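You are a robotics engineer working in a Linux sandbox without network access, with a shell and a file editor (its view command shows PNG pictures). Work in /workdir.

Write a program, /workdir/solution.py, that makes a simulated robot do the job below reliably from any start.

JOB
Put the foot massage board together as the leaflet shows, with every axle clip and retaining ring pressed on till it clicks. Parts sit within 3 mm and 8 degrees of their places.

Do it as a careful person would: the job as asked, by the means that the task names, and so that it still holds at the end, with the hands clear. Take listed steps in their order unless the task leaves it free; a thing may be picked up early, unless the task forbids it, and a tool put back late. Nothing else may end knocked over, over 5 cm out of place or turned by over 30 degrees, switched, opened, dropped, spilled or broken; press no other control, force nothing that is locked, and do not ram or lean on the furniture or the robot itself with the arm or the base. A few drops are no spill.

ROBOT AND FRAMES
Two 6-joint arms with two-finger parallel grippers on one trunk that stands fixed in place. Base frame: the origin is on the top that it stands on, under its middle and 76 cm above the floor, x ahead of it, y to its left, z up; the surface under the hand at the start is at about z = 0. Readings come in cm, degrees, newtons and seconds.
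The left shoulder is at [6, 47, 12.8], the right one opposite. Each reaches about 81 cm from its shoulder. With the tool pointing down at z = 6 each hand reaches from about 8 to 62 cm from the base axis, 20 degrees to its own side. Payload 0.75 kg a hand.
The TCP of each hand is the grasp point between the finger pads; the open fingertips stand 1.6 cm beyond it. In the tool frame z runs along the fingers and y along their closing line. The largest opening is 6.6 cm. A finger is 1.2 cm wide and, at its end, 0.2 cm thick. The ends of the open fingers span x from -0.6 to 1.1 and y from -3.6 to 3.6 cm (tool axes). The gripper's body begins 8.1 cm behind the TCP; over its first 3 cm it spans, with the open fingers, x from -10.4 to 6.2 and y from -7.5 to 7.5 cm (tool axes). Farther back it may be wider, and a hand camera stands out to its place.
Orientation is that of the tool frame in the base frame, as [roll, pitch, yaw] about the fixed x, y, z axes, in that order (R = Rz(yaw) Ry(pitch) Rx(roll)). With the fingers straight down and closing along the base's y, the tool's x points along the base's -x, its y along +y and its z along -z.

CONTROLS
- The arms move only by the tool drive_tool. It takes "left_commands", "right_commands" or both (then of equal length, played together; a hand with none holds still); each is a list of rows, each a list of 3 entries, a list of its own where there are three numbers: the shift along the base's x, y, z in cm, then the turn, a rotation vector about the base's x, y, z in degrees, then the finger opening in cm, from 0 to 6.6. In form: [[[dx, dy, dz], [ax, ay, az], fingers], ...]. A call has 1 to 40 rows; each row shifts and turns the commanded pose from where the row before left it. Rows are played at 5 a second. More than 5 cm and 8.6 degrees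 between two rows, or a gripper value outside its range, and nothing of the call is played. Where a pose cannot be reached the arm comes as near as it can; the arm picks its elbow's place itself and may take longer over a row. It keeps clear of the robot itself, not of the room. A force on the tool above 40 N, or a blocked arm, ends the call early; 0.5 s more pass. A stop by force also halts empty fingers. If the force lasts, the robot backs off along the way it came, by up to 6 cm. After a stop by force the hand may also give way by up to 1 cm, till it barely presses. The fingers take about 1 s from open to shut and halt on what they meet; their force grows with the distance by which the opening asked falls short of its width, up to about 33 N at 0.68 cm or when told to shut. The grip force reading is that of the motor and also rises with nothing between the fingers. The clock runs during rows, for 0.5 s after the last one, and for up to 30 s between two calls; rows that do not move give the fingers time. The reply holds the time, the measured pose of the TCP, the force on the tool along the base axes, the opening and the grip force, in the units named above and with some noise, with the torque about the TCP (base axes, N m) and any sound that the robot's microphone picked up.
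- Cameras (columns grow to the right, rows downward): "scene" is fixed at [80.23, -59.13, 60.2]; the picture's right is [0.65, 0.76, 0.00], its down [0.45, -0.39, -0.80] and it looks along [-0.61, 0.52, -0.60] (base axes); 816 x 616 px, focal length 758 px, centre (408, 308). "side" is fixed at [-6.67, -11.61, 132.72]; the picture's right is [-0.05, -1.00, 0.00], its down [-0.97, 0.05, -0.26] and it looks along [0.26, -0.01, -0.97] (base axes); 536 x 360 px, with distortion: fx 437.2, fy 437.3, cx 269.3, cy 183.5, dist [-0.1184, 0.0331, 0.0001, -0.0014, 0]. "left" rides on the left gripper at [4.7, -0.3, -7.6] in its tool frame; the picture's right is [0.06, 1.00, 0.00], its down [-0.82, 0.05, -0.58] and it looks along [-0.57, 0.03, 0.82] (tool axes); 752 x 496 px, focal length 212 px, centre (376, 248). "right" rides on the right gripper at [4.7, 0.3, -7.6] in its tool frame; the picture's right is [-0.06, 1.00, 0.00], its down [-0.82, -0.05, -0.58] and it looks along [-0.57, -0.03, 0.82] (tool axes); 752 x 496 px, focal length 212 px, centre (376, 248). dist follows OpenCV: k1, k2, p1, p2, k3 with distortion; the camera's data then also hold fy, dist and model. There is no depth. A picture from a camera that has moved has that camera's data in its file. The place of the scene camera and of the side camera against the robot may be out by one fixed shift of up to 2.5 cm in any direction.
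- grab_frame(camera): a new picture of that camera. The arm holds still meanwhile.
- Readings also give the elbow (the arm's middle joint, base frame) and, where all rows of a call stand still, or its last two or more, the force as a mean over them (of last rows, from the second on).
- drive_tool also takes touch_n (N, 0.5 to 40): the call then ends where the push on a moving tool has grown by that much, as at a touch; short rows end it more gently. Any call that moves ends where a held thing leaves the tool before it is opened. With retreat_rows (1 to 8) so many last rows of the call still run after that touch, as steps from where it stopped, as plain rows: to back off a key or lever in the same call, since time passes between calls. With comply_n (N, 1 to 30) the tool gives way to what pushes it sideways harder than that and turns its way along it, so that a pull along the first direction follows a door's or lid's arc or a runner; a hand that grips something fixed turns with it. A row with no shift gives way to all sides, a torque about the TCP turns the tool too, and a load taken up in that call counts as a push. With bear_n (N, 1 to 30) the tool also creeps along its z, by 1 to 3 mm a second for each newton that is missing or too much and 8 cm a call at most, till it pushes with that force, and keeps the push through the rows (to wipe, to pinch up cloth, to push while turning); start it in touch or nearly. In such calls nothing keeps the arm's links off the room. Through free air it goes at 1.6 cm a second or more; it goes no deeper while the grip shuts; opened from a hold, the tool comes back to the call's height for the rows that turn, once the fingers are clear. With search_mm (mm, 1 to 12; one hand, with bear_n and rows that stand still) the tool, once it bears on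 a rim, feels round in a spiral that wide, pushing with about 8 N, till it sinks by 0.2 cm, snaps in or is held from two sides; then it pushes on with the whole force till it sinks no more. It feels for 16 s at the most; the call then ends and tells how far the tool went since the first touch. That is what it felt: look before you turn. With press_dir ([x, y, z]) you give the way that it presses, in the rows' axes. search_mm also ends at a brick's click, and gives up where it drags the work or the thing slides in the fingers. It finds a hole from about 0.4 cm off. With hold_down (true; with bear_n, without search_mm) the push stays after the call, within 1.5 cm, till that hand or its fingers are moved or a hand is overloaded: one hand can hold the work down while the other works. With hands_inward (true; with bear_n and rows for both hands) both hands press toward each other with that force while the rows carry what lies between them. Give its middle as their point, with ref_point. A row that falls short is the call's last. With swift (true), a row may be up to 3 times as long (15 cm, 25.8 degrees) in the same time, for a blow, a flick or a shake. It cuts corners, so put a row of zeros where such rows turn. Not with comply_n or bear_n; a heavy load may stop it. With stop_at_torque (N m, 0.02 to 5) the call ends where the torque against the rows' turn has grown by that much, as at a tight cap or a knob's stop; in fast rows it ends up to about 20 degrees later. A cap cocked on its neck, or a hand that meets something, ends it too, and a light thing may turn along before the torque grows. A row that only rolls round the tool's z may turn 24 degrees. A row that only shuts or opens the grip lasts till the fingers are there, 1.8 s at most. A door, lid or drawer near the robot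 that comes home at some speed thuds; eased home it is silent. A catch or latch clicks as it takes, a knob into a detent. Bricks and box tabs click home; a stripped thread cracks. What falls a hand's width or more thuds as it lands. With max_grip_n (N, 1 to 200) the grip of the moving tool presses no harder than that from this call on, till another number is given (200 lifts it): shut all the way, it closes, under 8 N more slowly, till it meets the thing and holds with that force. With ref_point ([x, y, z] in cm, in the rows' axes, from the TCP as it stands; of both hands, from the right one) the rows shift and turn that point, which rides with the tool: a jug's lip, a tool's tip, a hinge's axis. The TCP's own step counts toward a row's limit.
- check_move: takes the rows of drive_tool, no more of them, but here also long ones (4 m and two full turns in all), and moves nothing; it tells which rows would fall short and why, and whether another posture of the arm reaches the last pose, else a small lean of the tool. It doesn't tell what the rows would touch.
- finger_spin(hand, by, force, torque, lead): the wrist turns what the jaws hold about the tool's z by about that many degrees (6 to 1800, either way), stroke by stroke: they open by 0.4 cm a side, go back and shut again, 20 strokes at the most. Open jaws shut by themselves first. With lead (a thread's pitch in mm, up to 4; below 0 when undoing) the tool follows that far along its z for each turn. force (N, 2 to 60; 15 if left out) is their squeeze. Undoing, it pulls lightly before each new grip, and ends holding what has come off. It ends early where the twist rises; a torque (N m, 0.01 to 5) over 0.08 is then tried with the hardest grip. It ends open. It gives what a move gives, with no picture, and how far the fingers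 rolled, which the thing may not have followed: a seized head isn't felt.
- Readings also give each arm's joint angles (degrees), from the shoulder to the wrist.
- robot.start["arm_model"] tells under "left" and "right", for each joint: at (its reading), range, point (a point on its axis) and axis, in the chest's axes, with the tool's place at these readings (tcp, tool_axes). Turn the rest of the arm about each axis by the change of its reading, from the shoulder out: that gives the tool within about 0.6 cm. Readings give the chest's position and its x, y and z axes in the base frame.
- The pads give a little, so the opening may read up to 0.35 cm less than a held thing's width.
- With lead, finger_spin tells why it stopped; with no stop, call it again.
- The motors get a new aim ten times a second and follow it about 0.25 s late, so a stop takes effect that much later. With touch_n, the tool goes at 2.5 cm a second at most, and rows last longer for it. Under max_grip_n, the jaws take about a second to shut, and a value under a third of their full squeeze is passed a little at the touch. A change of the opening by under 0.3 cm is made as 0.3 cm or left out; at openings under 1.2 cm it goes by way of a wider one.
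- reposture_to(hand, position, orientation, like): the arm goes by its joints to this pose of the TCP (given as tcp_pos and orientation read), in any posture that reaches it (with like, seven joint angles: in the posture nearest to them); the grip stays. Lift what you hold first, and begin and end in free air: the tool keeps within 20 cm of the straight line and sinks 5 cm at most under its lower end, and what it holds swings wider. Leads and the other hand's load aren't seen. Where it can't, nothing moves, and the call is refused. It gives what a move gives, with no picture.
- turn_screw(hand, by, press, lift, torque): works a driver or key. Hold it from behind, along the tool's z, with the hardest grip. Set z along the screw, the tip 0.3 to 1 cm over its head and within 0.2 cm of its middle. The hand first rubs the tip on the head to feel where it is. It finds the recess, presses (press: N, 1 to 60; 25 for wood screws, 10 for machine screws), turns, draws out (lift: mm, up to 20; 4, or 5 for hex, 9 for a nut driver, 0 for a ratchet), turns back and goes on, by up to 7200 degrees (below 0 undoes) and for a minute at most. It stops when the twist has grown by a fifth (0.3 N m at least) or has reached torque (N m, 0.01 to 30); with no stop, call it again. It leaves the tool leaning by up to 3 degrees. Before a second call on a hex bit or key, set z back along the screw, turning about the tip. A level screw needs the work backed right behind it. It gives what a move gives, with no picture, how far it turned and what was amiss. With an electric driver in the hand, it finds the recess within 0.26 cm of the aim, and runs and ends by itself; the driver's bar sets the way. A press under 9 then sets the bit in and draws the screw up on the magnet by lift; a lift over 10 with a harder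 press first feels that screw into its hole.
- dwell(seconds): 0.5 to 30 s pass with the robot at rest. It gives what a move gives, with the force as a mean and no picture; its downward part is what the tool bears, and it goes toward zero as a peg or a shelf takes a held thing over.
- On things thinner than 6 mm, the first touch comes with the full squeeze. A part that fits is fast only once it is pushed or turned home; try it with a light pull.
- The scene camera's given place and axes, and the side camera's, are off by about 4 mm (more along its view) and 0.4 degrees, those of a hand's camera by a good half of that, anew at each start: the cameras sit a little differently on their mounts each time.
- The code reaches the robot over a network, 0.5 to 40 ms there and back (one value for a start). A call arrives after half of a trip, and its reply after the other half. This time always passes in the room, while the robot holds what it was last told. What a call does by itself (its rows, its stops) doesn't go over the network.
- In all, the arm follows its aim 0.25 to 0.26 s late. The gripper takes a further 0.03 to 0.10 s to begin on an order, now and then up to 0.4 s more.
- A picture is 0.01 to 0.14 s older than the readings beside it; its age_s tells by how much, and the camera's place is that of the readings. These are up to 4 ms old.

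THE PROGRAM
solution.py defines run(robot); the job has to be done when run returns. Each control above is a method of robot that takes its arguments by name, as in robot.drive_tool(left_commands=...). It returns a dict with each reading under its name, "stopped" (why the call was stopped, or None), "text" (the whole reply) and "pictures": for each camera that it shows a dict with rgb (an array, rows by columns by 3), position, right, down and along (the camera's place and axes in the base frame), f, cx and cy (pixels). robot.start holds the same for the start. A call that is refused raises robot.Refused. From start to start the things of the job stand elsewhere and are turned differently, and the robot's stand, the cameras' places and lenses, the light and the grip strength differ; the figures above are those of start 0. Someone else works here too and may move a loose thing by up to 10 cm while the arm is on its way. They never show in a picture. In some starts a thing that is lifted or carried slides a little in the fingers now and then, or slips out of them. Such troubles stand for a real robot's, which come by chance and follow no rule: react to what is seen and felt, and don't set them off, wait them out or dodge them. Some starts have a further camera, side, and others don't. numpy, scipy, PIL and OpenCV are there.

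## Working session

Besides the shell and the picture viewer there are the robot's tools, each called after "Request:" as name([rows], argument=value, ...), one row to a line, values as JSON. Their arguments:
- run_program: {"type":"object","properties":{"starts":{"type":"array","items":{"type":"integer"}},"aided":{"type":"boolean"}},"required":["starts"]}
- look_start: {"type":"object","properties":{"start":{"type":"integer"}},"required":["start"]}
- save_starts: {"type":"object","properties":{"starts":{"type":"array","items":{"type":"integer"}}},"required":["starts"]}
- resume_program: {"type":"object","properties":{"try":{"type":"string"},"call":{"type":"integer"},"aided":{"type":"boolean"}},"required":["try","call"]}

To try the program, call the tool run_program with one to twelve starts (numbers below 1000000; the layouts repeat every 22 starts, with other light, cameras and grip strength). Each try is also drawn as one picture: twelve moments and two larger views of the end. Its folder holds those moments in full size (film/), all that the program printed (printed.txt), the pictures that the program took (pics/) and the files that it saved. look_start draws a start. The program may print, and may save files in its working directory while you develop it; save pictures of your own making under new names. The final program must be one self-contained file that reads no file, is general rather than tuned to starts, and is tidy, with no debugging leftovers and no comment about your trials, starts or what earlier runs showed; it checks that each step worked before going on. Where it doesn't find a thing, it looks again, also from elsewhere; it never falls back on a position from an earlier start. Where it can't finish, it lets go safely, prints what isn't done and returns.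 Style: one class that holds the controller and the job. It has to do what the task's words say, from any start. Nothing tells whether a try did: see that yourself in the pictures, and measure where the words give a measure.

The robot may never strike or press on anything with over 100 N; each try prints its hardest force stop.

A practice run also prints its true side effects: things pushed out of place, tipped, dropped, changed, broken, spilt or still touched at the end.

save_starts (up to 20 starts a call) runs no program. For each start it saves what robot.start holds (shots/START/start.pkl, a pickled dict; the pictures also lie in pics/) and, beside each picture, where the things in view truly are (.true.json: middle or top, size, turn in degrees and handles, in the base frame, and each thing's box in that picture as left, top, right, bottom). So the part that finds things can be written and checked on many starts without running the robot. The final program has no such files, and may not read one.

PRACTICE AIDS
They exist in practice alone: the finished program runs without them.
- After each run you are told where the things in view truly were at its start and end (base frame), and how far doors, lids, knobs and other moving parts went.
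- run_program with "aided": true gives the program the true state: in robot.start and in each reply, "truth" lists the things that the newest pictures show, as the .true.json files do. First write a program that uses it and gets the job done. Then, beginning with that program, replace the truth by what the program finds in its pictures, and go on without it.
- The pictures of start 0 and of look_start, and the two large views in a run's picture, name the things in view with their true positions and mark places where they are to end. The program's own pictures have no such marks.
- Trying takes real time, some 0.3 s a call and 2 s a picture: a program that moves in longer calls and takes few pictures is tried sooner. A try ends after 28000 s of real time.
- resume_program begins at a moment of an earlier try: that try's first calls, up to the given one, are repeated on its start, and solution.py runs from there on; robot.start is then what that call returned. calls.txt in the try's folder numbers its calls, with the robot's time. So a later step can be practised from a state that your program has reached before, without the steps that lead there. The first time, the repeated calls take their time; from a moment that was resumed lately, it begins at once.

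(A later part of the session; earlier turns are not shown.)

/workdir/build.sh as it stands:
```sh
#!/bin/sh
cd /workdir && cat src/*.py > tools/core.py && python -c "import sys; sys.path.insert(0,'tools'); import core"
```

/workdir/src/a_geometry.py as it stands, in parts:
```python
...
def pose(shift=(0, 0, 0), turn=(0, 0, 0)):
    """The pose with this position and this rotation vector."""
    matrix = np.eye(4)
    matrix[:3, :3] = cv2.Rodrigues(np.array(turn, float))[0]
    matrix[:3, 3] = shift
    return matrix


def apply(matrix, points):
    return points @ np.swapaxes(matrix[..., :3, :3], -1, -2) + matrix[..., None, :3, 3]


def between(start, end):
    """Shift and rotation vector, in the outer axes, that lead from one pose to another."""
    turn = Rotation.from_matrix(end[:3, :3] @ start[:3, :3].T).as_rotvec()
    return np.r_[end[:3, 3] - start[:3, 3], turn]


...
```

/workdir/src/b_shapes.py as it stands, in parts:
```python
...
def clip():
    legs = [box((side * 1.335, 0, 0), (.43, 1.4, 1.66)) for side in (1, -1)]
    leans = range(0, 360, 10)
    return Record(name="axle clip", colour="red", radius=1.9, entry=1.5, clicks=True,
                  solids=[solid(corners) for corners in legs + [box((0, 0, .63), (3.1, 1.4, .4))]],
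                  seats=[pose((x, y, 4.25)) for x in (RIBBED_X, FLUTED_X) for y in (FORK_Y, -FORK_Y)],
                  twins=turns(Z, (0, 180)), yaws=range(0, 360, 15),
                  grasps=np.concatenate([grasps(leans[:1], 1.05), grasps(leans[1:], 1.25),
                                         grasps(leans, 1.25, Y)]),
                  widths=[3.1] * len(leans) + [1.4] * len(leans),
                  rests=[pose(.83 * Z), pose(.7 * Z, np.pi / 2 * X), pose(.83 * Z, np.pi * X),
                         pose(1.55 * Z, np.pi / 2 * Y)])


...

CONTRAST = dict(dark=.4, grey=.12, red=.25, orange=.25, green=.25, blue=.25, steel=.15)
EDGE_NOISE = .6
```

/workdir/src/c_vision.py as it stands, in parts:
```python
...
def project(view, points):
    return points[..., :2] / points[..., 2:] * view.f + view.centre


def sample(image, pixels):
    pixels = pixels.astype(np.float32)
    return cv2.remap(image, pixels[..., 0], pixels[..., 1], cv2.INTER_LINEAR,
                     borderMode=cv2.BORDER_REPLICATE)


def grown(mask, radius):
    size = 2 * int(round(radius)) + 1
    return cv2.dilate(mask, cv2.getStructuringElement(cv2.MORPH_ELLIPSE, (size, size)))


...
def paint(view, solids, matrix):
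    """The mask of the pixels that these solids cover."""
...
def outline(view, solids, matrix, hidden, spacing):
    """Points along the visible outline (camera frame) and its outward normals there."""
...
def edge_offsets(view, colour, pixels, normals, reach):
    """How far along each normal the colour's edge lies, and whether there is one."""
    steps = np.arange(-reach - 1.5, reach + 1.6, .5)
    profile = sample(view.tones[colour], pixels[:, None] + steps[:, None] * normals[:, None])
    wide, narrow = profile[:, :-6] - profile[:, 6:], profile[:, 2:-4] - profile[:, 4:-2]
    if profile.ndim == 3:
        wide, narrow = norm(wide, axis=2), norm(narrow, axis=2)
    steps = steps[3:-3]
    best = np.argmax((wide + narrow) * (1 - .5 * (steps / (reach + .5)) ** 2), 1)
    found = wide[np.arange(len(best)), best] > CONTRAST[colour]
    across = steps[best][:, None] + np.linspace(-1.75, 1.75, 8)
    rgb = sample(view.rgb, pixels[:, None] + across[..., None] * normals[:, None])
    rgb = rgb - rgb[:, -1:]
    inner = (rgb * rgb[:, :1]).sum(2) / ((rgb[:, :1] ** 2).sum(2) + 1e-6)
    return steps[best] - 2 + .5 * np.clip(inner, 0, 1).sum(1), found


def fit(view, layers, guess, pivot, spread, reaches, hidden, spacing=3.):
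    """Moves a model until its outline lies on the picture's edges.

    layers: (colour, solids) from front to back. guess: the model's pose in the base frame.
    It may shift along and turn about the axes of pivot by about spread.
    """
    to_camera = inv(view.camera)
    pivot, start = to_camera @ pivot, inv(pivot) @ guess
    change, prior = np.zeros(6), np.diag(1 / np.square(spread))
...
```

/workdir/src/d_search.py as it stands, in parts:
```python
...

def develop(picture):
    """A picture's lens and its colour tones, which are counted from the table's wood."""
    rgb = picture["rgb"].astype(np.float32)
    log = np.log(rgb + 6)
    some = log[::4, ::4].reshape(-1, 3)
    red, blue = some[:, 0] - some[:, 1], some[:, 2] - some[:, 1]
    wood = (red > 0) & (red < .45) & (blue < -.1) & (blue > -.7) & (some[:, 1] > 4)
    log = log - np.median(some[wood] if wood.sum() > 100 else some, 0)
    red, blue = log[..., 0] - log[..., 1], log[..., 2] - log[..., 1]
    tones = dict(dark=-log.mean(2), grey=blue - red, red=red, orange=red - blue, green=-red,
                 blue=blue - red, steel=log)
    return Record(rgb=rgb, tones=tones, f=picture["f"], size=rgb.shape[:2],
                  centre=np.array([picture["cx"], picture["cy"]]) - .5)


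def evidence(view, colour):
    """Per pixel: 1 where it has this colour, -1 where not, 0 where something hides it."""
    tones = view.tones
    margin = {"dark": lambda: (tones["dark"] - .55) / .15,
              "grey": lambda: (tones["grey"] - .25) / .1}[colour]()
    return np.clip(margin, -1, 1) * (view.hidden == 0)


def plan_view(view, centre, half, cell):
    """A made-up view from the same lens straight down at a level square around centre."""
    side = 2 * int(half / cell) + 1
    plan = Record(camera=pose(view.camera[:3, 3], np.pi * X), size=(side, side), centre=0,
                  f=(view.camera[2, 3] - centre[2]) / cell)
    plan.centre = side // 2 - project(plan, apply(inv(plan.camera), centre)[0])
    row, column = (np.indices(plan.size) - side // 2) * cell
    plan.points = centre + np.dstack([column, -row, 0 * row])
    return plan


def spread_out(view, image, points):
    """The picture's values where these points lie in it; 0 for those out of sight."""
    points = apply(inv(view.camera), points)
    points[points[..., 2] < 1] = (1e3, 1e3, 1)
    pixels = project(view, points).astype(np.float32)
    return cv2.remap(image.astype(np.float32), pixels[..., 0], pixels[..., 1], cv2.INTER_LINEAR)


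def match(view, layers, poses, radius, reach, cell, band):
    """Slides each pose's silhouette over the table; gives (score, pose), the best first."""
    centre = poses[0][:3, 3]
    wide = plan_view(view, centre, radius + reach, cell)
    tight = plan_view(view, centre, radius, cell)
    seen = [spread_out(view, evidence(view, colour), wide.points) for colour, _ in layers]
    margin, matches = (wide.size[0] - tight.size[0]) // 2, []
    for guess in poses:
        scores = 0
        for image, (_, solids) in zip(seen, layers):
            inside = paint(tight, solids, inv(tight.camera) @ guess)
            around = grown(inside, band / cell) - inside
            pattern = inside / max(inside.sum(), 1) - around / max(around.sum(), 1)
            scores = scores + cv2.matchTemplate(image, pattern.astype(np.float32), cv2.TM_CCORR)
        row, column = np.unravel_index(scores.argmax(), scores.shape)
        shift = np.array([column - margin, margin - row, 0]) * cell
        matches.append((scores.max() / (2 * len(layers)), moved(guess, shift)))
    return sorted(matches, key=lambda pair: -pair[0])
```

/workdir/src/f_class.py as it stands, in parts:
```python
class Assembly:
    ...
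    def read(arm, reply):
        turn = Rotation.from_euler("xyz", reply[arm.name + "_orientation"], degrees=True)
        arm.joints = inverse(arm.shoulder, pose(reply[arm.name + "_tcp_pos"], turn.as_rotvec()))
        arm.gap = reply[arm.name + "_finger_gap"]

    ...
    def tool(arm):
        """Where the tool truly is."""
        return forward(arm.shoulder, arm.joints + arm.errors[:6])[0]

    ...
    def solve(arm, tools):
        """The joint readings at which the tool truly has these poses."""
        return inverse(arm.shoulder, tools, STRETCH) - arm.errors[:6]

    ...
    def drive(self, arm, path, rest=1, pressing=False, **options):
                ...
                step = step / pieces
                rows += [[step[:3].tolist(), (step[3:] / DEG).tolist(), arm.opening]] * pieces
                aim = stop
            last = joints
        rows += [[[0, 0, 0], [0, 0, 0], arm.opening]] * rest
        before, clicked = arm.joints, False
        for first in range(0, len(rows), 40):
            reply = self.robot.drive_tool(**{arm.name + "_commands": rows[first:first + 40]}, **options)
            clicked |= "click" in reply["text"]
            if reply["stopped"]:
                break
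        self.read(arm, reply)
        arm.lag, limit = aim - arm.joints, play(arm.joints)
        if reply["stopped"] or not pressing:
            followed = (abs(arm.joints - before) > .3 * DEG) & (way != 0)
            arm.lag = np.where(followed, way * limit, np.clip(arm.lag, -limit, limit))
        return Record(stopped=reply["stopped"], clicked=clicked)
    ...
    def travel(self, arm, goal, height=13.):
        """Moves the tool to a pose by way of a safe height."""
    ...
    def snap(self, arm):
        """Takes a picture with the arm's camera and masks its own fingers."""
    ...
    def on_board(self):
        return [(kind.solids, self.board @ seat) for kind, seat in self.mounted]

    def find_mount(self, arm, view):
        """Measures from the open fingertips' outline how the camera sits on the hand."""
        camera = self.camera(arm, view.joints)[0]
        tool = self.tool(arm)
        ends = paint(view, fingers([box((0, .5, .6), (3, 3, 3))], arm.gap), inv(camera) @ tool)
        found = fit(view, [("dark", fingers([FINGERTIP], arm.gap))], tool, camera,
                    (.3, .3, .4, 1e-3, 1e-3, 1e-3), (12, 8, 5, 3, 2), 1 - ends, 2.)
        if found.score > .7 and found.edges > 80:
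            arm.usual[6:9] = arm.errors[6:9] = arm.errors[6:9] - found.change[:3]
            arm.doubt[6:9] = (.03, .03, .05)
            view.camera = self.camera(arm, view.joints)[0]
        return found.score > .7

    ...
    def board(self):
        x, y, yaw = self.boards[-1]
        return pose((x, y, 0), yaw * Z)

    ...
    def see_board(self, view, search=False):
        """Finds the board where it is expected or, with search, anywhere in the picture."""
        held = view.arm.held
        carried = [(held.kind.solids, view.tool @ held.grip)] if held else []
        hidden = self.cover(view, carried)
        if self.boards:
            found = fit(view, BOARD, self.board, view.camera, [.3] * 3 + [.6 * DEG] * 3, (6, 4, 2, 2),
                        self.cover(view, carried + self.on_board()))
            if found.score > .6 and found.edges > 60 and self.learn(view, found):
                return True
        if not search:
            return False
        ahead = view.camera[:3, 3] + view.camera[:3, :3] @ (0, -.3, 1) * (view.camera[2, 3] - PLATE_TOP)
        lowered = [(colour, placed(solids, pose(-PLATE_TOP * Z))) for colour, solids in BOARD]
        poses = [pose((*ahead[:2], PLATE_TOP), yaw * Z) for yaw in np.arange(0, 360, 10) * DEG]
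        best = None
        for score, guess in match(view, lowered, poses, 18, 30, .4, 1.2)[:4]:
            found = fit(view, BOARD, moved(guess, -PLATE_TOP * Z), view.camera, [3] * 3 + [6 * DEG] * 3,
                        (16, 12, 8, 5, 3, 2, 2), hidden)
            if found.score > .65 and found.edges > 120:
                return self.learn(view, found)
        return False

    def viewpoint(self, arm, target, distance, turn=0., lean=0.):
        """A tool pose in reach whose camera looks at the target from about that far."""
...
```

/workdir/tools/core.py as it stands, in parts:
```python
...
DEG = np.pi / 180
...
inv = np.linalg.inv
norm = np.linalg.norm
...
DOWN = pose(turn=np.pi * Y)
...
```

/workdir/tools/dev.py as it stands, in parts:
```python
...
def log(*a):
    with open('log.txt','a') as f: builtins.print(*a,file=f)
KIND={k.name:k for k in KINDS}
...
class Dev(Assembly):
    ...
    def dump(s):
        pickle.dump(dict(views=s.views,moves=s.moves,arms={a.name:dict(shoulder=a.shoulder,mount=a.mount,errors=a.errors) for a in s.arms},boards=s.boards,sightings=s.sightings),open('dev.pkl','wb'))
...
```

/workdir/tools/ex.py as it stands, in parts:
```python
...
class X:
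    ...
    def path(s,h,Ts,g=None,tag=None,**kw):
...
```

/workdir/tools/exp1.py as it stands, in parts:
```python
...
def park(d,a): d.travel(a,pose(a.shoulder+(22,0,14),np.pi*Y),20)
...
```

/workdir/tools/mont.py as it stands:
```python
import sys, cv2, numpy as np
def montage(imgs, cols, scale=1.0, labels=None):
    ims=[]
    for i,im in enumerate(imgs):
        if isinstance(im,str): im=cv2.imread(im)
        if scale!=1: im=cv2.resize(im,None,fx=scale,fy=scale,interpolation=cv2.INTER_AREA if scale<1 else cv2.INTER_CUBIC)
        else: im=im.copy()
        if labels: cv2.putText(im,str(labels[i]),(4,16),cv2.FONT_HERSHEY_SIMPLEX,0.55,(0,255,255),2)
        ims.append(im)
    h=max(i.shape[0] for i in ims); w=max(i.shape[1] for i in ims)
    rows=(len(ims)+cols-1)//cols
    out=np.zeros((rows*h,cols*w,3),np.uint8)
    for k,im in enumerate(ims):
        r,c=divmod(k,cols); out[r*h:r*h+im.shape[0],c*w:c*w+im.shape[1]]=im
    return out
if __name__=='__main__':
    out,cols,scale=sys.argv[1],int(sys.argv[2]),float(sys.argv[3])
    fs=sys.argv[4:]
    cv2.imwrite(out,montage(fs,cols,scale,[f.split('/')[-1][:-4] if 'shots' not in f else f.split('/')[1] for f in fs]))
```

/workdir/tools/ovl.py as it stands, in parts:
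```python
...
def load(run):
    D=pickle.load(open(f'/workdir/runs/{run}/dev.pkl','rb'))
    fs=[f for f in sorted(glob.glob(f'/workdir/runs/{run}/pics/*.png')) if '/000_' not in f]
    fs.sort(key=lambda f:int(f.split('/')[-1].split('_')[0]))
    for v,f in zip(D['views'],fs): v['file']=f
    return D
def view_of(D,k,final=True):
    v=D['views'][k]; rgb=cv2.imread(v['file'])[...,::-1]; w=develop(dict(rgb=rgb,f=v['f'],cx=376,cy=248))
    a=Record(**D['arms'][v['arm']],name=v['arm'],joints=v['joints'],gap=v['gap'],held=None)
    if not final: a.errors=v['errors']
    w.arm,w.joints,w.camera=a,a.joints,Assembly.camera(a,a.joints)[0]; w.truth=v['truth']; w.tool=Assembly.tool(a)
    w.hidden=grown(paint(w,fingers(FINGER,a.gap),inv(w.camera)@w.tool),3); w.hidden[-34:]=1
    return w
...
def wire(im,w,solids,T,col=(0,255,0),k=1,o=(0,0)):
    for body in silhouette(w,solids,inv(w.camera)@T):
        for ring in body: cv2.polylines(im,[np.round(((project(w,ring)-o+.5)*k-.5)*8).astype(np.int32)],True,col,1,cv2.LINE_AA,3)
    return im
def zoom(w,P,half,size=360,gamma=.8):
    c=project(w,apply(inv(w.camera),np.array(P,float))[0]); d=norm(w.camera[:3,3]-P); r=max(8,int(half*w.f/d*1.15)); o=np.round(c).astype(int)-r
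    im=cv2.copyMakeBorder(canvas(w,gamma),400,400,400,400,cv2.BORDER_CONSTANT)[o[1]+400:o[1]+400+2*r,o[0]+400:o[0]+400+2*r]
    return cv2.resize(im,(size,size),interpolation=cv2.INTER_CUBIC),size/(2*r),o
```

```bash
cd /workdir; sed 's/  */ /g' runs/010_start8/log.txt | cut -c1-170 | grep -v checkpoint | sed -n '15,175p'
```

```text
ribbed roller cost 0.06437730983784662 0.3032254382724804 0 0
 part 0.75 156 [32.07 9.11 2.84] [32.0, 9.1, 2.8]
 settle 1 [-0.21 -0.14 -0.05] [-0.03 -0.04 0.05]
 settle 3 [0.1 0.06 0.03] [ 0.02 -0.05 0.03]
 gap 3.63 33.4
 gap 3.63
 held 0.67 166 [ 0.04 0.02 -0.13] [ 0.41 2.18 -0.24]
 board True 1 [-0. -0.04 0.01] (array([-0.01, 0.15, 3.5 ]), 1.0, 90)
 held 0.67 167 [-0. 0.01 -0.02] [ 0.48 0.21 -0.08]
 settle 3 [-0.08 -0.04 0.06] [-0.02 0.04 -0.01]
 board True 1 [ 0. -0.03 0.02] (array([0.09, 0.15, 1.5 ]), 0.0, 90)
 held 0.67 166 [-0. 0. 0.01] [-1.89 0.2 0.11]
 settle 5 [0.07 0.05 0.32] [ 0.01 0.01 -0.08]
 off [-0.05 0.11 0.31] F [-5.6, 10.5, -1.6] gap 3.63
 placed True (array([-0. , -0.05, 0. ]), 0.0, 90)
fluted roller cost 0.034781359496083235 1.2740091347487112 0 0
 part 0.91 191 [32. 17.16 3.04] [32.0, 17.2, 2.8]
 settle 3 [ 0.14 -0.04 0.05] [-0.02 -0.05 0.11]
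 settle 1 [ 0. -0.07 -0.21] [-0.09 0.01 0.06]
 gap 3.64 32.9
 gap 3.64
 held 0.90 225 [0.01 0.03 0.15] [ 0.11 -1.01 -0.03]
 board True 1 [-0.02 0.02 -0.02] (array([0.09, 0.18, 2.8 ]), 0.0, 91)
 held 0.85 214 [ 0. -0. -0.] [0.43 0.05 0.08]
 settle 4 [ 0.13 -0.11 0.48] [-0.04 0.01 -0.07]
 board True 1 [-0.02 0.01 -0.02] (array([-0.01, 0.18, 1.6 ]), 0.0, 90)
 held 0.84 211 [ 0. -0. 0.01] [3.03 0.08 0.05]
 settle 8 [ 0.16 -0.31 0.17] [-0.02 -0.08 0.4 ]
 off [-0.23 0.1 0.16] F [10.7, -24.5, 9.6] gap 3.64
 placed True (array([-0.09, -0.23, 0.1 ]), 0.0, 90)
axle clip cost 0.6078163985669935 3.1865220617662144 1 35
 part 0.97 121 [21.57 10.92 1.51] [21.5, 10.8, 1.8]
 settle 1 [ 0.06 -0.12 -0.08] [ 0.01 -0. -0.08]
 settle 0 [-0.02 0.04 0.19] [-0.02 0.04 0.19]
 gap 2.94 33.6
 gap 2.94
 held 0.81 60 [-0.08 -0. -0.14] [ 0.01 -0.43 0.06]
 board True 1 [ 0.01 0.01 -0.04] (array([-0.1 , 0.25, 3.95]), 180.0, 2)
 held 0.97 68 [ 0.05 -0.04 -0.08] [-0.16 -0.45 -0. ]
 settle 7 [ 0.19 -0.04 -0.01] [ 0.02 -0.01 -0.03]
 board True 1 [ 0. 0. -0.03] (array([0. , 0.15, 1.95]), 180.0, 0)
 held 0.94 72 [-0. -0. -0.02] [-0.7 -1.21 -0.17]
 settle 3 [ 0.18 -0.07 -0.04] [-0.01 0. 0.07]
 0 off [-0.02 0.05 0.2 ] F [6.5, 8.3, 12.0] gap 2.94
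 truth (array([0. , 0.15, 0.25]), 180.0, 2)
 0.6 off [-0.01 0.05 0.18] F [5.8, 8.3, 17.4] gap 2.94
 truth (array([0. , 0.15, 0.15]), 180.0, 2)
 [call 119] heard: snap
 1.2 off [-0.03 0.05 0.13] F [3.9, 5.9, 21.4] gap 2.94
 truth (array([0. , 0.05, 0.15]), 180.0, 2)
 1.8 off [-0.04 0.05 0.12] F [1.7, 1.1, 26.1] gap 2.94
 truth (array([0. , 0.05, 0.15]), 180.0, 2)
 2.3 off [-0.05 0.05 0.08] F [0.6, -0.2, 30.1] gap 2.95
 truth (array([0. , 0.05, 0.15]), 180.0, 1)
 placed True (array([0. , 0.05, 0.15]), 180.0, 0)
axle clip cost 0.01444813851674391 2.1887462769162114 0 0
 part 0.96 105 [21.45 15.16 1.48] [21.5, 15.2, 1.8]
 settle 2 [ 0.04 0.13 -0.08] [-0.08 -0.03 0.12]
 settle 1 [-0.12 -0. -0.07] [-0.08 -0.02 -0. ]
 gap 2.94 32.7
 gap 2.94
 held 0.91 67 [-0.36 -0.08 0.13] [1.58 1.14 0.89]
 board True 1 [ 0.12 0.01 -0.04] (array([ 0.09, -0.25, 3.55]), 181.0, 3)
 held 0.99 69 [ 0.23 0.13 -0.4 ] [ 0.93 -4. 0.25]
 settle 1 [ 0.14 -0.09 0.05] [ 0.03 0.02 -0.02]
 board True 1 [ 0.06 0.01 -0.03] (array([-0.02, 0.15, 1.85]), 181.0, 5)
 held 0.93 65 [ 0.13 0.02 -0.24] [ 0.6 -0.72 0.17]
 settle 0 [ 0.03 -0.02 -0.02] [ 0.03 -0.02 -0.02]
 0 off [-0.09 0.02 0.6 ] F [0.5, -6.4, 13.1] gap 2.94
 truth (array([-0.02, 0.05, 0.35]), 181.0, 5)
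 0.6 off [-0.1 -0. 0.47] F [0.6, -3.1, 20.0] gap 2.94
 truth (array([-0.02, 0.05, 0.25]), 181.0, 5)
 [call 151] heard: snap
 1.2 off [-0.08 0.01 0.27] F [0.0, -1.5, 23.7] gap 2.96
 truth (array([-0.02, 0.05, 0.15]), 181.0, 1)
 1.8 off [-0.08 0.02 0.25] F [-1.2, -0.5, 28.8] gap 2.96
 truth (array([-0.02, 0.05, 0.15]), 181.0, 0)
 2.3 off [-0.07 0.01 0.24] F [-0.3, 2.2, 34.1] gap 2.96
 truth (array([-0.02, 0.05, 0.15]), 181.0, 0)
 placed True (array([ 0.07, -0.03, 0.15]), 181.0, 0)
axle clip cost 2.4834133196434465 4.475207994360119 1 33
 part 0.91 134 [21.79 19.61 1.61] [21.8, 19.5, 1.8]
 settle 1 [-0. -0.09 0.13] [-0.01 -0.02 0.03]
 settle 0 [ 0.04 0.05 -0.14] [ 0.04 0.05 -0.14]
 gap 2.96 32.8
 gap 2.96
 held 0.85 76 [-0.08 -0.01 -0.39] [2.28 0.18 1.06]
 board True 1 [ 0.06 -0.01 -0.05] (array([-0.19, 0.01, 3.45]), 183.0, 4)
 held 0.89 79 [ 0.04 -0.01 -0.05] [-0.48 0.14 -0.37]
 settle 6 [ 0.05 -0.21 -0.98] [0.04 0.02 0.05]
 board True 1 [ 0.03 0.01 -0.04] (array([0.01, 0.02, 1.75]), 182.0, 1)
 held 0.99 85 [-0.05 -0.03 0.1 ] [-1.29 -2.72 -1.17]
 settle 2 [0.15 0.02 0.04] [0.01 0.05 0.01]
 0 off [-0.06 0.05 0.3 ] F [4.1, 5.8, 8.9] gap 2.96
 truth (array([0.01, 0.02, 0.25]), 180.0, 2)
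 [call 186] heard: snap
 0.6 off [-0.06 0.07 0.18] F [10.9, 9.3, 17.5] gap 2.96
 truth (array([-0.09, 0.02, 0.15]), 180.0, 1)
 1.2 off [-0.06 0.07 0.18] F [8.2, 5.9, 22.1] gap 2.96
 truth (array([-0.09, 0.02, 0.15]), 180.0, 1)
 1.8 off [-0.06 0.07 0.17] F [6.5, 4.2, 26.0] gap 2.96
 truth (array([-0.09, 0.02, 0.15]), 180.0, 1)
 2.3 off [-0.06 0.08 0.16] F [-0.1, -2.5, 30.3] gap 2.96
 truth (array([-0.09, 0.02, 0.15]), 180.0, 1)
 placed True (array([ 0.02, -0.08, 0.15]), 180.0, 0)
large steel ball cost 0.004407646803797681 0.027830367079398104 1 0
 part 0.47 38 [ 21.62 -45.23 2.36] [21.0, -45.2, 2.7]
 settle 0 [ 0. 0.01 -0.04] [ 0. 0.01 -0.04]
 settle 1 [-0.13 0.01 -0.05] [-0.04 0.03 -0.07]
 gap 3.48 33.3
 gap 3.48
 held 0.76 68 [ 0.14 -0.07 -0.16] [0. 0. 0.]
 board True 1 [ 0.03 -0.01 0.02] (array([ 0.22, -0.1 , 3.2 ]), 42.0, 1)
 held 0.68 62 [ 0.1 -0.01 -0.02] [-0. -0. -0.]
 settle 3 [-0.01 -0.07 0.06] [ 0.03 0.03 -0.01]
 board True 1 [0.01 0. 0.02] (array([ 0.02, -0.11, 1.3 ]), 41.0, 0)
 held 0.62 55 [-0.05 0.05 0.05] [-0. -0. -0.]
 settle 2 [-0.13 -0.2 -0.1 ] [-0.01 0.01 0.04]
 placed True (array([ 0.02, -0.11, 0. ]), 40.0, 6)
large steel ball cost 0.005722020636871271 0.011901372484843274 1 0
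 part 0.60 53 [ 21.49 -32.78 2.26] [21.1, -32.8, 2.7]
 settle 0 [ 0.05 -0.02 -0.04] [ 0.05 -0.02 -0.04]
 settle 0 [-0.02 -0.04 0.04] [-0.02 -0.04 0.04]
 gap 3.41 33.2
 gap 3.41
 held 0.66 55 [-0.05 0. -0.1 ] [0. 0. 0.]
 board True 1 [-0.04 0.06 0.12] (array([0.21, 0.04, 3.7 ]), 9.0, 33)
 held 0.69 58 [ 0.04 -0.12 -0.14] [ 0. -0. 0.]
 settle 8 [-0.04 -0.1 -0.07] [ 0.01 -0.04 0.07]
 board True 1 [-0.03 0.06 0.12] (array([ 0.02, -0.17, 1.4 ]), 8.0, 32)
 held 0.56 48 [-0.02 0.05 0.05] [ 0. -0. -0.]
 settle 2 [-0.01 -0.1 -0.01] [-0.05 -0.01 -0.03]
 placed True (array([-0.09, 0.02, 0. ]), 9.0, 40)
small steel ball cost 0.004774075322024957 0.018194801540119335 1 0
 part 0.34 24 [ 21.58 -38.93 2.16] [21.0, -39.0, 2.3]
 settle 0 [-0.06 0.03 -0.05] [-0.06 0.03 -0.05]
 settle 0 [-0.05 0.03 0.03] [-0.05 0.03 0.03]
 gap 2.65 32.4
 gap 2.65
 held 0.47 27 [-0.68 -0. 0.87] [ 0. 0. -0.]
 board True 1 [0.03 0.05 0.09] (array([-0.01, 0.08, 3. ]), 31.0, 1)
 held 0.56 32 [-0.45 -0. 0.58] [ 0. -0. -0.]
 settle 1 [-0.07 0.09 0.12] [ 0.01 0.02 -0.04]
 board True 1 [0.01 0.06 0.07] (array([ 0.3, -0.1, 1.8]), 30.0, 0)
 held 0.66 37 [-0.07 0.04 0.11] [-0. -0. 0.]
 settle 1 [ 0. -0.08 -0.13] [-0.05 0.01 0.01]
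 placed True (array([ 0.1 , -0.01, 0. ]), 34.0, 11)
small steel ball cost 0.008134544962955311 0.017398935718522662 1 0
 part 0.30 21 [ 29.14 -38.9 2.27] [28.5, -39.0, 2.3]
 settle 2 [-0.1 0.03 0.09] [ 0.01 0.02 -0.12]
 settle 0 [ 0.05 -0.04 0.14] [ 0.05 -0.04 0.14]
 gap 2.65 33.2
 gap 2.65
 held 0.51 29 [-0.4 -0.01 0.53] [-0. 0. 0.]
 board True 1 [-0.02 -0.04 0.01] (array([ 0.03, -0.26, 3.8 ]), 1.0, 1)
 held 0.67 38 [-0.1 -0.12 0.16] [ 0. -0. -0.]
 settle 7 [-0.11 0.01 0.02] [0.02 0.01 0.01]
 board True 1 [-0.02 -0.04 0.03] (array([ 0.13, -0.25, 1.8 ]), 0.0, 0)
 held 0.68 38 [0.02 0.07 0. ] [ 0. 0. -0.]
 settle 2 [ 0.05 -0.07 0.02] [ 0.03 -0.03 -0.05]
 placed True (array([-0.08, 0.03, 0. ]), 3.0, 27)
```

```bash
cd /workdir; sed 's/  */ /g' runs/010_start8/log.txt | cut -c1-200 | grep -v checkpoint | sed -n '176,300p'; grep -n "stopped\|thud" runs/010_start8/log.txt | head -3 | cut -c1-100; python - <<'E'
import sys; sys.path.insert(0,'/workdir/tools')
from ovl import *
D=load('010_start8'); ims=[]
sel=[i for i,v in enumerate(D['views']) if v['tag'] and v['tag'].startswith('hover')]
seen={}
for i in sel: seen.setdefault(D['views'][i]['tag'],[]).append(i)
for t in('hover ribbed roller','hover fluted roller','hover axle clip','hover large steel ball','hover small steel ball','hover large retaining ring'):
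    i=seen[t][1]; w=view_of(D,i); n,g=D['views'][i]['held']; T=w.tool@g; im,s,o=zoom(w,T[:3,3],7 if 'roller' in t else 4,490,.7); wire(im,w,KIND[n].solids,T,(0,255,0),s,o); ims.append(im)
cv2.imwrite('/workdir/view/a.png',montage(ims,3))
E
```

```text
large retaining ring cost 0.007682212776439759 0.02766087288182036 1 0
 part 0.79 171 [ 28.61 -33.34 1.84] [28.5, -33.4, 1.8]
 settle 0 [ 0.02 -0.02 -0.11] [ 0.02 -0.02 -0.11]
 settle 0 [-0.02 -0.02 0.01] [-0.02 -0.02 0.01]
 gap 4.88 32.4
 gap 4.88
 held 0.83 201 [-0.02 -0.03 -0.02] [-0.39 0.79 -3.45]
 board True 1 [ 0.04 -0.02 -0.02] (array([-0.08, -0.21, 3.13]), 16.0, 4)
 held 0.80 196 [ 0. 0. -0.01] [-0.01 0.63 -0.19]
 settle 0 [-0.04 -0.04 0.01] [-0.04 -0.04 0.01]
 board True 1 [ 0.03 -0.01 0.02] (array([-0.09, -0.01, 1.23]), 16.0, 3)
 held 0.79 191 [-0. 0. -0.03] [-0.16 0.97 -2.96]
 settle 2 [-0.14 0.04 -0.07] [-0.05 -0.01 0.02]
 0 off [-0.02 0.22 0.68] F [-0.2, 1.2, 19.0] gap 4.88
 truth (array([-0.29, -0.02, 0.63]), 12.0, 0)
 0.6 off [-0. 0.26 0.63] F [0.2, 0.3, 26.4] gap 4.88
 truth (array([-0.29, -0.02, 0.63]), 12.0, 0)
 1.2 off [0. 0.29 0.53] F [-2.2, -3.2, 34.2] gap 4.88
 truth (array([-0.29, -0.02, 0.63]), 12.0, 2)
 1.8 off [ 0.17 0.32 -0.21] F [-2.8, -2.6, 27.2] gap 4.91
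 truth (array([-0.39, 0.07, 0.43]), 12.0, 8)
 2.3 off [ 0.17 0.32 -0.22] F [-5.8, -5.7, 38.8] gap 4.91
 truth (array([-0.39, 0.07, 0.43]), 12.0, 8)
 placed True (array([ 0.01, -0.01, 0.23]), 12.0, 0)
large retaining ring cost 0.009893486878912311 0.01184714671555771 1 0
 part 0.83 178 [ 36.05 -41.98 1.87] [35.9, -42.1, 1.8]
 settle 1 [ 0.02 0.11 -0.06] [-0.05 0.05 -0.03]
 settle 2 [-0.04 -0.17 -0.02] [0.04 0.06 0.12]
 gap 4.97 33.0
 gap 4.91
 held 0.81 199 [ 0.02 -0.04 0.09] [-0.18 0.26 -0.75]
 board True 1 [0. 0.03 0.13] (array([0.21, 0.04, 3.43]), -37.0, 3)
 held 0.79 192 [ 0.01 0.01 -0.05] [ 0.08 0.55 -0.96]
 settle 0 [-0.01 -0. -0.04] [-0.01 -0. -0.04]
 board True 1 [-0.04 0.01 0.14] (array([0.01, 0.03, 1.43]), -38.0, 3)
 held 0.72 176 [-0.01 -0.01 -0.01] [-0.19 0.93 0.76]
 settle 1 [-0.08 -0.01 -0.06] [-0.01 0.01 0.11]
 0 off [0.01 0.05 0.14] F [1.2, 0.6, 8.2] gap 4.91
 truth (array([-0.09, 0.02, 0.23]), -37.0, 1)
 [call 343] heard: snap
 0.6 off [ 0.01 0.01 -0.03] F [-1.7, -3.3, 25.2] gap 4.91
 truth (array([0.01, 0.03, 0.03]), -37.0, 0)
 1.2 off [ 0.07 0.06 -0.12] F [-3.0, -6.4, 33.0] gap 4.9
 truth (array([0.01, 0.03, 0.03]), -36.0, 0)
 [call 347] stops so far: 1, the hardest at 41 N | stopped in row 4 (right hand): the force on the tool passed its limit at 41 N (the readings are from after the stop); the commanded pose is now the m
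 1.8 off [ 0.12 0.1 -0.3 ] F [0.9, -0.7, 2.9] gap 4.89
 truth (array([0.01, 0.03, 0.03]), -35.0, 0)
 [call 349] stops so far: 1, the hardest at 41 N
 [call 350] stops so far: 1, the hardest at 41 N
 [call 351] stops so far: 1, the hardest at 41 N
 [call 352] stops so far: 1, the hardest at 41 N
 placed True (array([0.01, 0.03, 0.03]), -36.0, 0)
small retaining ring cost 0.0059706030724171475 0.017108785939897637 1 0
 [call 354] stops so far: 1, the hardest at 41 N
 part 0.81 143 [ 27.88 -44.96 1.75] [27.7, -45.0, 1.7]
 [call 356] stops so far: 1, the hardest at 41 N
 [call 357] stops so far: 1, the hardest at 41 N
 settle 1 [-0.02 0.11 -0.01] [ 0.01 -0.01 0.04]
 [call 358] stops so far: 2, the hardest at 47 N | stopped in row 6 (right hand): the force on the tool passed its limit at 47 N (the readings are from after the stop); the commanded pose is now the m
 [call 359] stops so far: 3, the hardest at 47 N | stopped in row 3 (right hand): the force on the tool passed its limit at 42 N (the readings are from after the stop); the commanded pose is now the m
 [call 360] stops so far: 4, the hardest at 47 N | stopped in row 3 (right hand): the force on the tool passed its limit at 46 N (the readings are from after the stop); the commanded pose is now the m
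 [call 361] stops so far: 5, the hardest at 47 N | stopped in row 3 (right hand): the force on the tool passed its limit at 44 N (the readings are from after the stop); the commanded pose is now the m
 [call 362] stops so far: 6, the hardest at 47 N | stopped in row 3 (right hand): the force on the tool passed its limit at 47 N (the readings are from after the stop); the commanded pose is now the m
 [call 363] stops so far: 7, the hardest at 47 N | stopped in row 3 (right hand): the force on the tool passed its limit at 44 N (the readings are from after the stop); the commanded pose is now the m
 [call 364] stops so far: 8, the hardest at 47 N | stopped in row 3 (right hand): the force on the tool passed its limit at 43 N (the readings are from after the stop); the commanded pose is now the m
 [call 365] stops so far: 9, the hardest at 47 N | stopped in row 3 (right hand): the force on the tool passed its limit at 44 N (the readings are from after the stop); the commanded pose is now the m
 [call 366] stops so far: 10, the hardest at 47 N | stopped in row 3 (right hand): the force on the tool passed its limit at 42 N (the readings are from after the stop); the commanded pose is now the 
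 settle 8 [-0.65 -0.36 -1.72] [-0.96 -0.63 -1.6 ]
 [call 367] stops so far: 10, the hardest at 47 N
 gap 0.0 25.5
 [call 368] stops so far: 10, the hardest at 47 N
 gap 0.0
 held 0.81 123 [-0.58 -0.27 3.72] [ 0.07 -2.69 -0.05]
 [call 370] stops so far: 10, the hardest at 47 N
 board True 2 [ 0.02 -0.02 0.03] (array([14.68, 12.17, -1.67]), 4.0, 0)
 held 0.05 8 [0.43 0.32 0.26] [1.7 0.36 0.72]
 [call 372] stops so far: 10, the hardest at 47 N
 [call 373] stops so far: 10, the hardest at 47 N
 settle 1 [-0.1 -0.03 0.02] [-0.02 -0.05 0.02]
 board True 2 [ 0.01 -0.01 0.08] (array([14.68, 12.17, -1.67]), 4.0, 0)
 held 0.07 12 [0.42 0.13 0.16] [-0.34 -1.6 -0.34]
 [call 375] stops so far: 10, the hardest at 47 N
 settle 0 [-0.02 -0.01 0.03] [-0.02 -0.01 0.03]
 [call 376] stops so far: 10, the hardest at 47 N
 0 off [-0.01 -0.02 -0.06] F [1.8, 1.2, 5.6] gap 0.0
 truth (array([14.68, 12.17, -1.67]), 4.0, 0)
 [call 378] stops so far: 10, the hardest at 47 N
 0.6 off [-0.03 -0.03 -0.66] F [2.1, 0.0, 4.9] gap 0.0
 truth (array([14.68, 12.17, -1.67]), 4.0, 0)
 [call 380] stops so far: 10, the hardest at 47 N
 1.2 off [-0.03 -0.01 -1.27] F [1.3, 1.8, 4.5] gap 0.0
 truth (array([14.68, 12.17, -1.67]), 4.0, 0)
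 [call 382] stops so far: 10, the hardest at 47 N
 1.8 off [-0.06 -0.03 -1.89] F [-0.8, -0.5, 2.7] gap 0.0
 truth (array([14.68, 12.17, -1.67]), 4.0, 0)
 [call 384] stops so far: 10, the hardest at 47 N
 2.3 off [-0.02 0.03 -2.34] F [0.9, 0.9, 5.3] gap 0.0
 truth (array([14.68, 12.17, -1.67]), 4.0, 0)
 [call 386] stops so far: 10, the hardest at 47 N
 [call 387] stops so far: 10, the hardest at 47 N
 [call 388] stops so far: 10, the hardest at 47 N
 [call 389] stops so far: 10, the hardest at 47 N
 placed True (array([14.68, 12.17, -1.67]), 4.0, 0)
small retaining ring cost 0.014097623097840985 0.016307801769851967 1 0
 [call 391] stops so far: 10, the hardest at 47 N
 part 0.86 152 [ 37.6 -31.04 1.76] [37.5, -31.2, 1.7]
 [call 393] stops so far: 10, the hardest at 47 N
 settle 0 [-0.03 -0.04 0.06] [-0.03 -0.04 0.06]
 [call 394] stops so far: 10, the hardest at 47 N
 settle 0 [-0.03 0.01 -0.01] [-0.03 0.01 -0.01]
 [call 395] stops so far: 10, the hardest at 47 N
 gap 4.19 33.1
 [call 396] stops so far: 10, the hardest at 47 N
 gap 4.19
 held 0.87 172 [ 0.03 -0.03 -0.01] [-0. 0.8 -1.58]
 [call 398] stops so far: 10, the hardest at 47 N
 board True 2 [ 0.01 -0.05 -0.03] (array([-0.18, 0.03, 3.53]), 20.0, 3)
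 held 0.72 140 [ 0. -0.02 0. ] [-0.52 0.16 -0.89]
 [call 400] stops so far: 10, the hardest at 47 N
 [call 401] stops so far: 10, the hardest at 47 N
 [call 402] stops so far: 10, the hardest at 47 N
 [call 403] stops so far: 10, the hardest at 47 N
 [call 404] stops so far: 10, the hardest at 47 N
 [call 405] stops so far: 10, the hardest at 47 N
 [call 406] stops so far: 10, the hardest at 47 N
232:   [call 347] stops so far: 1, the hardest at 41 N | stopped in row 4 (right hand): the force on
246:   [call 358] stops so far: 2, the hardest at 47 N | stopped in row 6 (right hand): the force on
247:   [call 359] stops so far: 3, the hardest at 47 N | stopped in row 3 (right hand): the force on
```

View /workdir/view/a.png

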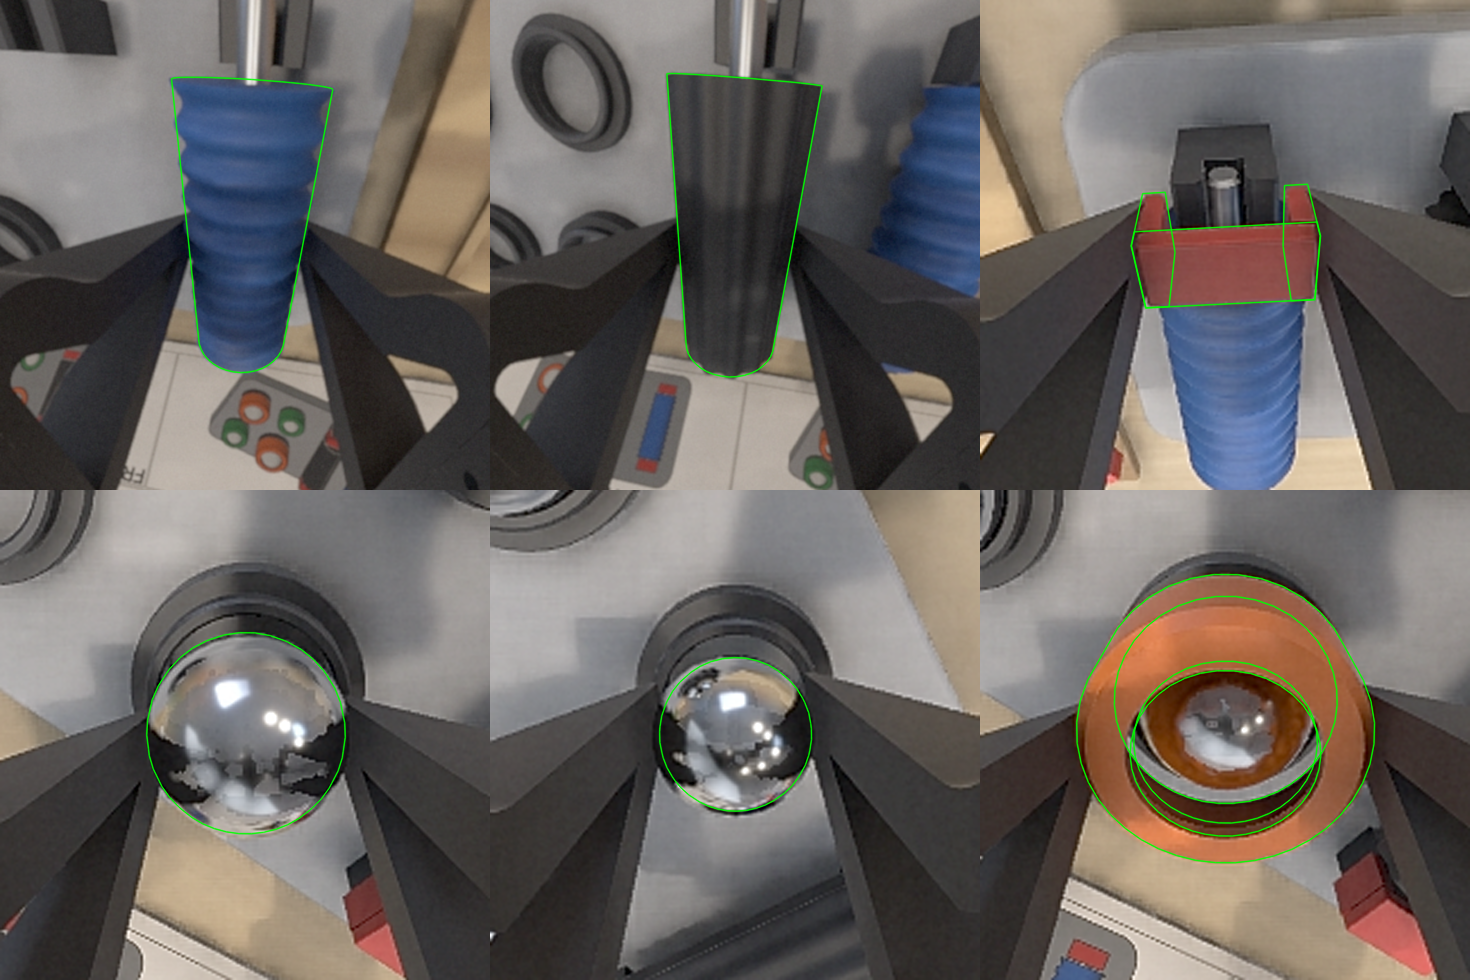

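```bash
cd /workdir
python - <<'E'
s=open('src/b_shapes.py').read()
s=s.replace("pose((x, y, 4.25))","pose((x, y, 4.37))").replace("entry=1.5, clicks=True","entry=1.4, clicks=True")
a=s.index("CONTRAST =")
s=s[:a]+'''# A colour's tone is a weighted sum of the logarithms of red, green and blue.
TONES = dict(dark=[[-.33, -.34, -.33]], grey=[[-1, 0, 1]], red=[[1, -1, 0]], orange=[[1, 0, -1]],
             green=[[-1, 1, 0]], blue=[[-1, 0, 1]], steel=np.eye(3))
CONTRAST = dict(dark=.4, grey=.12, red=.25, orange=.25, green=.25, blue=.25, steel=.15)
EDGE_NOISE = .6


'''
open('src/b_shapes.py','w').write(s)

s=open('src/c_vision.py').read()
s=s.replace('''    profile = sample(view.tones[colour], pixels[:, None] + steps[:, None] * normals[:, None])
    wide, narrow = profile[:, :-6] - profile[:, 6:], profile[:, 2:-4] - profile[:, 4:-2]
    if profile.ndim == 3:
        wide, narrow = norm(wide, axis=2), norm(narrow, axis=2)
''','''    profile = sample(view.rgb, pixels[:, None] + steps[:, None] * normals[:, None])
    profile = np.log(profile + 6) @ np.transpose(TONES[colour])
    wide, narrow = (norm(drop, axis=2) if colour == "steel" else drop[..., 0] for drop in (
        profile[:, :-6] - profile[:, 6:], profile[:, 2:-4] - profile[:, 4:-2]))
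''')
a=s.index("def fit(")
s=s[:a]+'''def fit(view, layers, guess, pivot, spread, reaches, hidden, spacing=2., halo=.35):
    """Moves a model until its outline lies on the picture's edges.

    layers: (colour, solids) from front to back. guess: the model's pose in the base frame.
    It may shift along and turn about the axes of pivot by about spread, and its outline may
    look wider or narrower all round by about halo pixels. The score is the share that fits.
    """
    pivot, start = inv(view.camera) @ pivot, inv(pivot) @ guess
    change, prior = np.zeros(6), np.diag(np.r_[spread, halo] ** -2.)
    for reach in reaches:
        matrix = pivot @ pose(change[:3], change[3:]) @ start
        cover, pieces = hidden, []
        for number, (colour, solids) in enumerate(layers):
            if number:
                cover = cover | grown(paint(view, layers[number - 1][1], matrix), 1)
            points, normals = outline(view, solids, matrix, cover, spacing)
            if len(points):
                pieces.append((points, normals, *edge_offsets(
                    view, colour, project(view, points), normals, reach)))
        if sum(piece[3].sum() for piece in pieces) < 10:
            return Record(pose=guess, score=0., edges=0)
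        points, normals, offset, found = map(np.concatenate, zip(*pieces))
        points, normals, offset = points[found], normals[found], offset[found]
        push = np.c_[normals, -(normals * points[:, :2]).sum(1) / points[:, 2]]
        push = (push * view.f / points[:, 2:]) @ pivot[:3, :3]
        levers = apply(inv(pivot), points) - change[:3]
        slope, step = np.c_[push, np.cross(levers, push), np.ones(len(push))], np.zeros(7)
        for rounds in range(2, 8):
            weight = 1 / (1 + ((offset - slope @ step) / max(.4, reach / rounds)) ** 2)
            weighted = slope.T * weight / EDGE_NOISE ** 2
            step = np.linalg.solve(weighted @ slope + prior,
                                   weighted @ offset - prior @ np.r_[change, 0])
        change[:3] += step[:3]
        change[3:] = between(np.eye(4), pose(turn=step[3:6]) @ pose(turn=change[3:]))[3:]
    edges = int((abs(offset - slope @ step) < .8).sum())
    known = weighted @ slope
    known = known[:6, :6] - np.outer(known[6, :6], known[6, :6]) / (known[6, 6] + prior[6, 6])
    return Record(pose=view.camera @ pivot @ pose(change[:3], change[3:]) @ start, change=change,
                  score=edges / len(found), edges=edges, information=known, halo=step[6])


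'''
open('src/c_vision.py','w').write(s)

s=open('src/d_search.py').read()
a=s.index("def develop("); b=s.index("def plan_view(")
s=s[:a]+'''def develop(picture):
    """A picture as a view: its lens, its pixels and the colour of the wood in it."""
    rgb = picture["rgb"].astype(np.float32)
    some = np.log(rgb[::4, ::4].reshape(-1, 3) + 6)
    red, blue = some[:, 0] - some[:, 1], some[:, 2] - some[:, 1]
    wood = (red > 0) & (red < .45) & (blue < -.1) & (blue > -.7) & (some[:, 1] > 4)
    return Record(rgb=rgb, wood=np.median(some[wood] if wood.sum() > 100 else some, 0),
                  f=picture["f"], centre=np.array([picture["cx"], picture["cy"]]) - .5,
                  size=rgb.shape[:2])


def look_up(view, points):
    """The log colours, counted from the wood's, in whose direction these points lie,
    and which of the points the view shows."""
    points = apply(inv(view.camera), points)
    pixels = np.clip(project(view, np.maximum(points, (-np.inf, -np.inf, .1))), -9, 9999)
    shown = (pixels > 0).all(-1) & (pixels < view.size[::-1]).all(-1)
    shown &= (points[..., 2] > 1) & (sample(view.hidden, pixels) == 0)
    return np.log(sample(view.rgb, pixels) + 6) - view.wood, shown


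def evidence(view, colour, points):
    """For each point: 1 where the view has this colour, -1 where not, 0 where it is hidden."""
    logs, shown = look_up(view, points)
    red, blue, dark = logs[..., 0] - logs[..., 1], logs[..., 2] - logs[..., 1], -logs.mean(-1)
    margins = {"dark": [dark - .55], "grey": [blue - red - .25]}[colour]
    return np.float32(np.clip(np.min(margins, 0) / .1, -1, 1) * shown)


'''+s[b:]
a=s.index("def spread_out("); b=s.index("def match(")
s=s[:a]+s[b:]
s=s.replace("spread_out(view, evidence(view, colour), wide.points)","evidence(view, colour, wide.points)")
open('src/d_search.py','w').write(s)

s=open('src/f_class.py').read()
s=s.replace("(12, 8, 5, 3, 2), 1 - ends, 2.)","(12, 8, 5, 3, 2), 1 - ends, halo=.1)")
s=s.replace("self.cover(view, carried + self.on_board()))","self.cover(view, carried + self.on_board()), 3.)").replace("(16, 12, 8, 5, 3, 2, 2), hidden)","(16, 12, 8, 5, 3, 2, 2), hidden, 3.)")
s=s.replace('"click" in reply["text"]','"snap" in reply["text"] or "click" in reply["text"]')
open('src/f_class.py','w').write(s)
E
./build.sh
cat > solution.py <<'E'
import sys; sys.path.insert(0,'/workdir/tools')
from exp1 import *
def run(robot):
    d=Dev(robot); L,R=d.arms
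    try:
        T0=[t for t in robot.start['truth'] if t['name'] in KIND]
        for a,o in((R,L),(L,R)):
            park(d,o); side=np.sign(a.shoulder[1]); d.tag='board'
            tgt=np.array([29,-6,2.]) if not d.boards else d.board[:3,3]+2*Z
            d.travel(a,d.viewpoint(a,tgt,32),18); v=d.snap(a); log(a.name,'mount',d.find_mount(a,v),a.errors[6:9]); log('board',d.see_board(v,True),d.boards,d.misfit)
            if not d.boards: return
            for dist,turn,lean,off in((24,70,0,0),(22,-70,0,0),(20,0,25,0),(18,0,0,6),(18,0,0,-6)):
                T=d.viewpoint(a,apply(d.board,np.array([off,0,2.]))[0],dist,turn*DEG,lean*DEG)
                if T is None: log('none'); continue
                d.travel(a,T); v=d.snap(a); ok=d.see_board(v,True); log(ok,len(d.boards),'misfit %.1f'%d.misfit,a.errors[:6]/DEG)
            d.tag='raster'
            for x,y in((22,19),(38,19),(38,33),(22,33),(22,47),(38,47),(30,60)):
                d.travel(a,d.viewpoint(a,np.array([x,y*side,2.]),28),18); v=d.snap(a); d.see_board(v)
            for t in sorted(T0,key=lambda t:t['centre'][1]):
                if (t['centre'][1]>-12)!=(side>0): continue
                d.tag=t; out=np.array(t['centre'])-a.shoulder
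                T=pose(np.array(t['centre'])+(0,0,6.5),(np.arctan2(out[1],out[0])+np.random.uniform(-1.3,1.3))*Z)@DOWN
                d.travel(a,T,11); d.snap(a)
    finally: d.dump()
E
```

```text
(no output)
```

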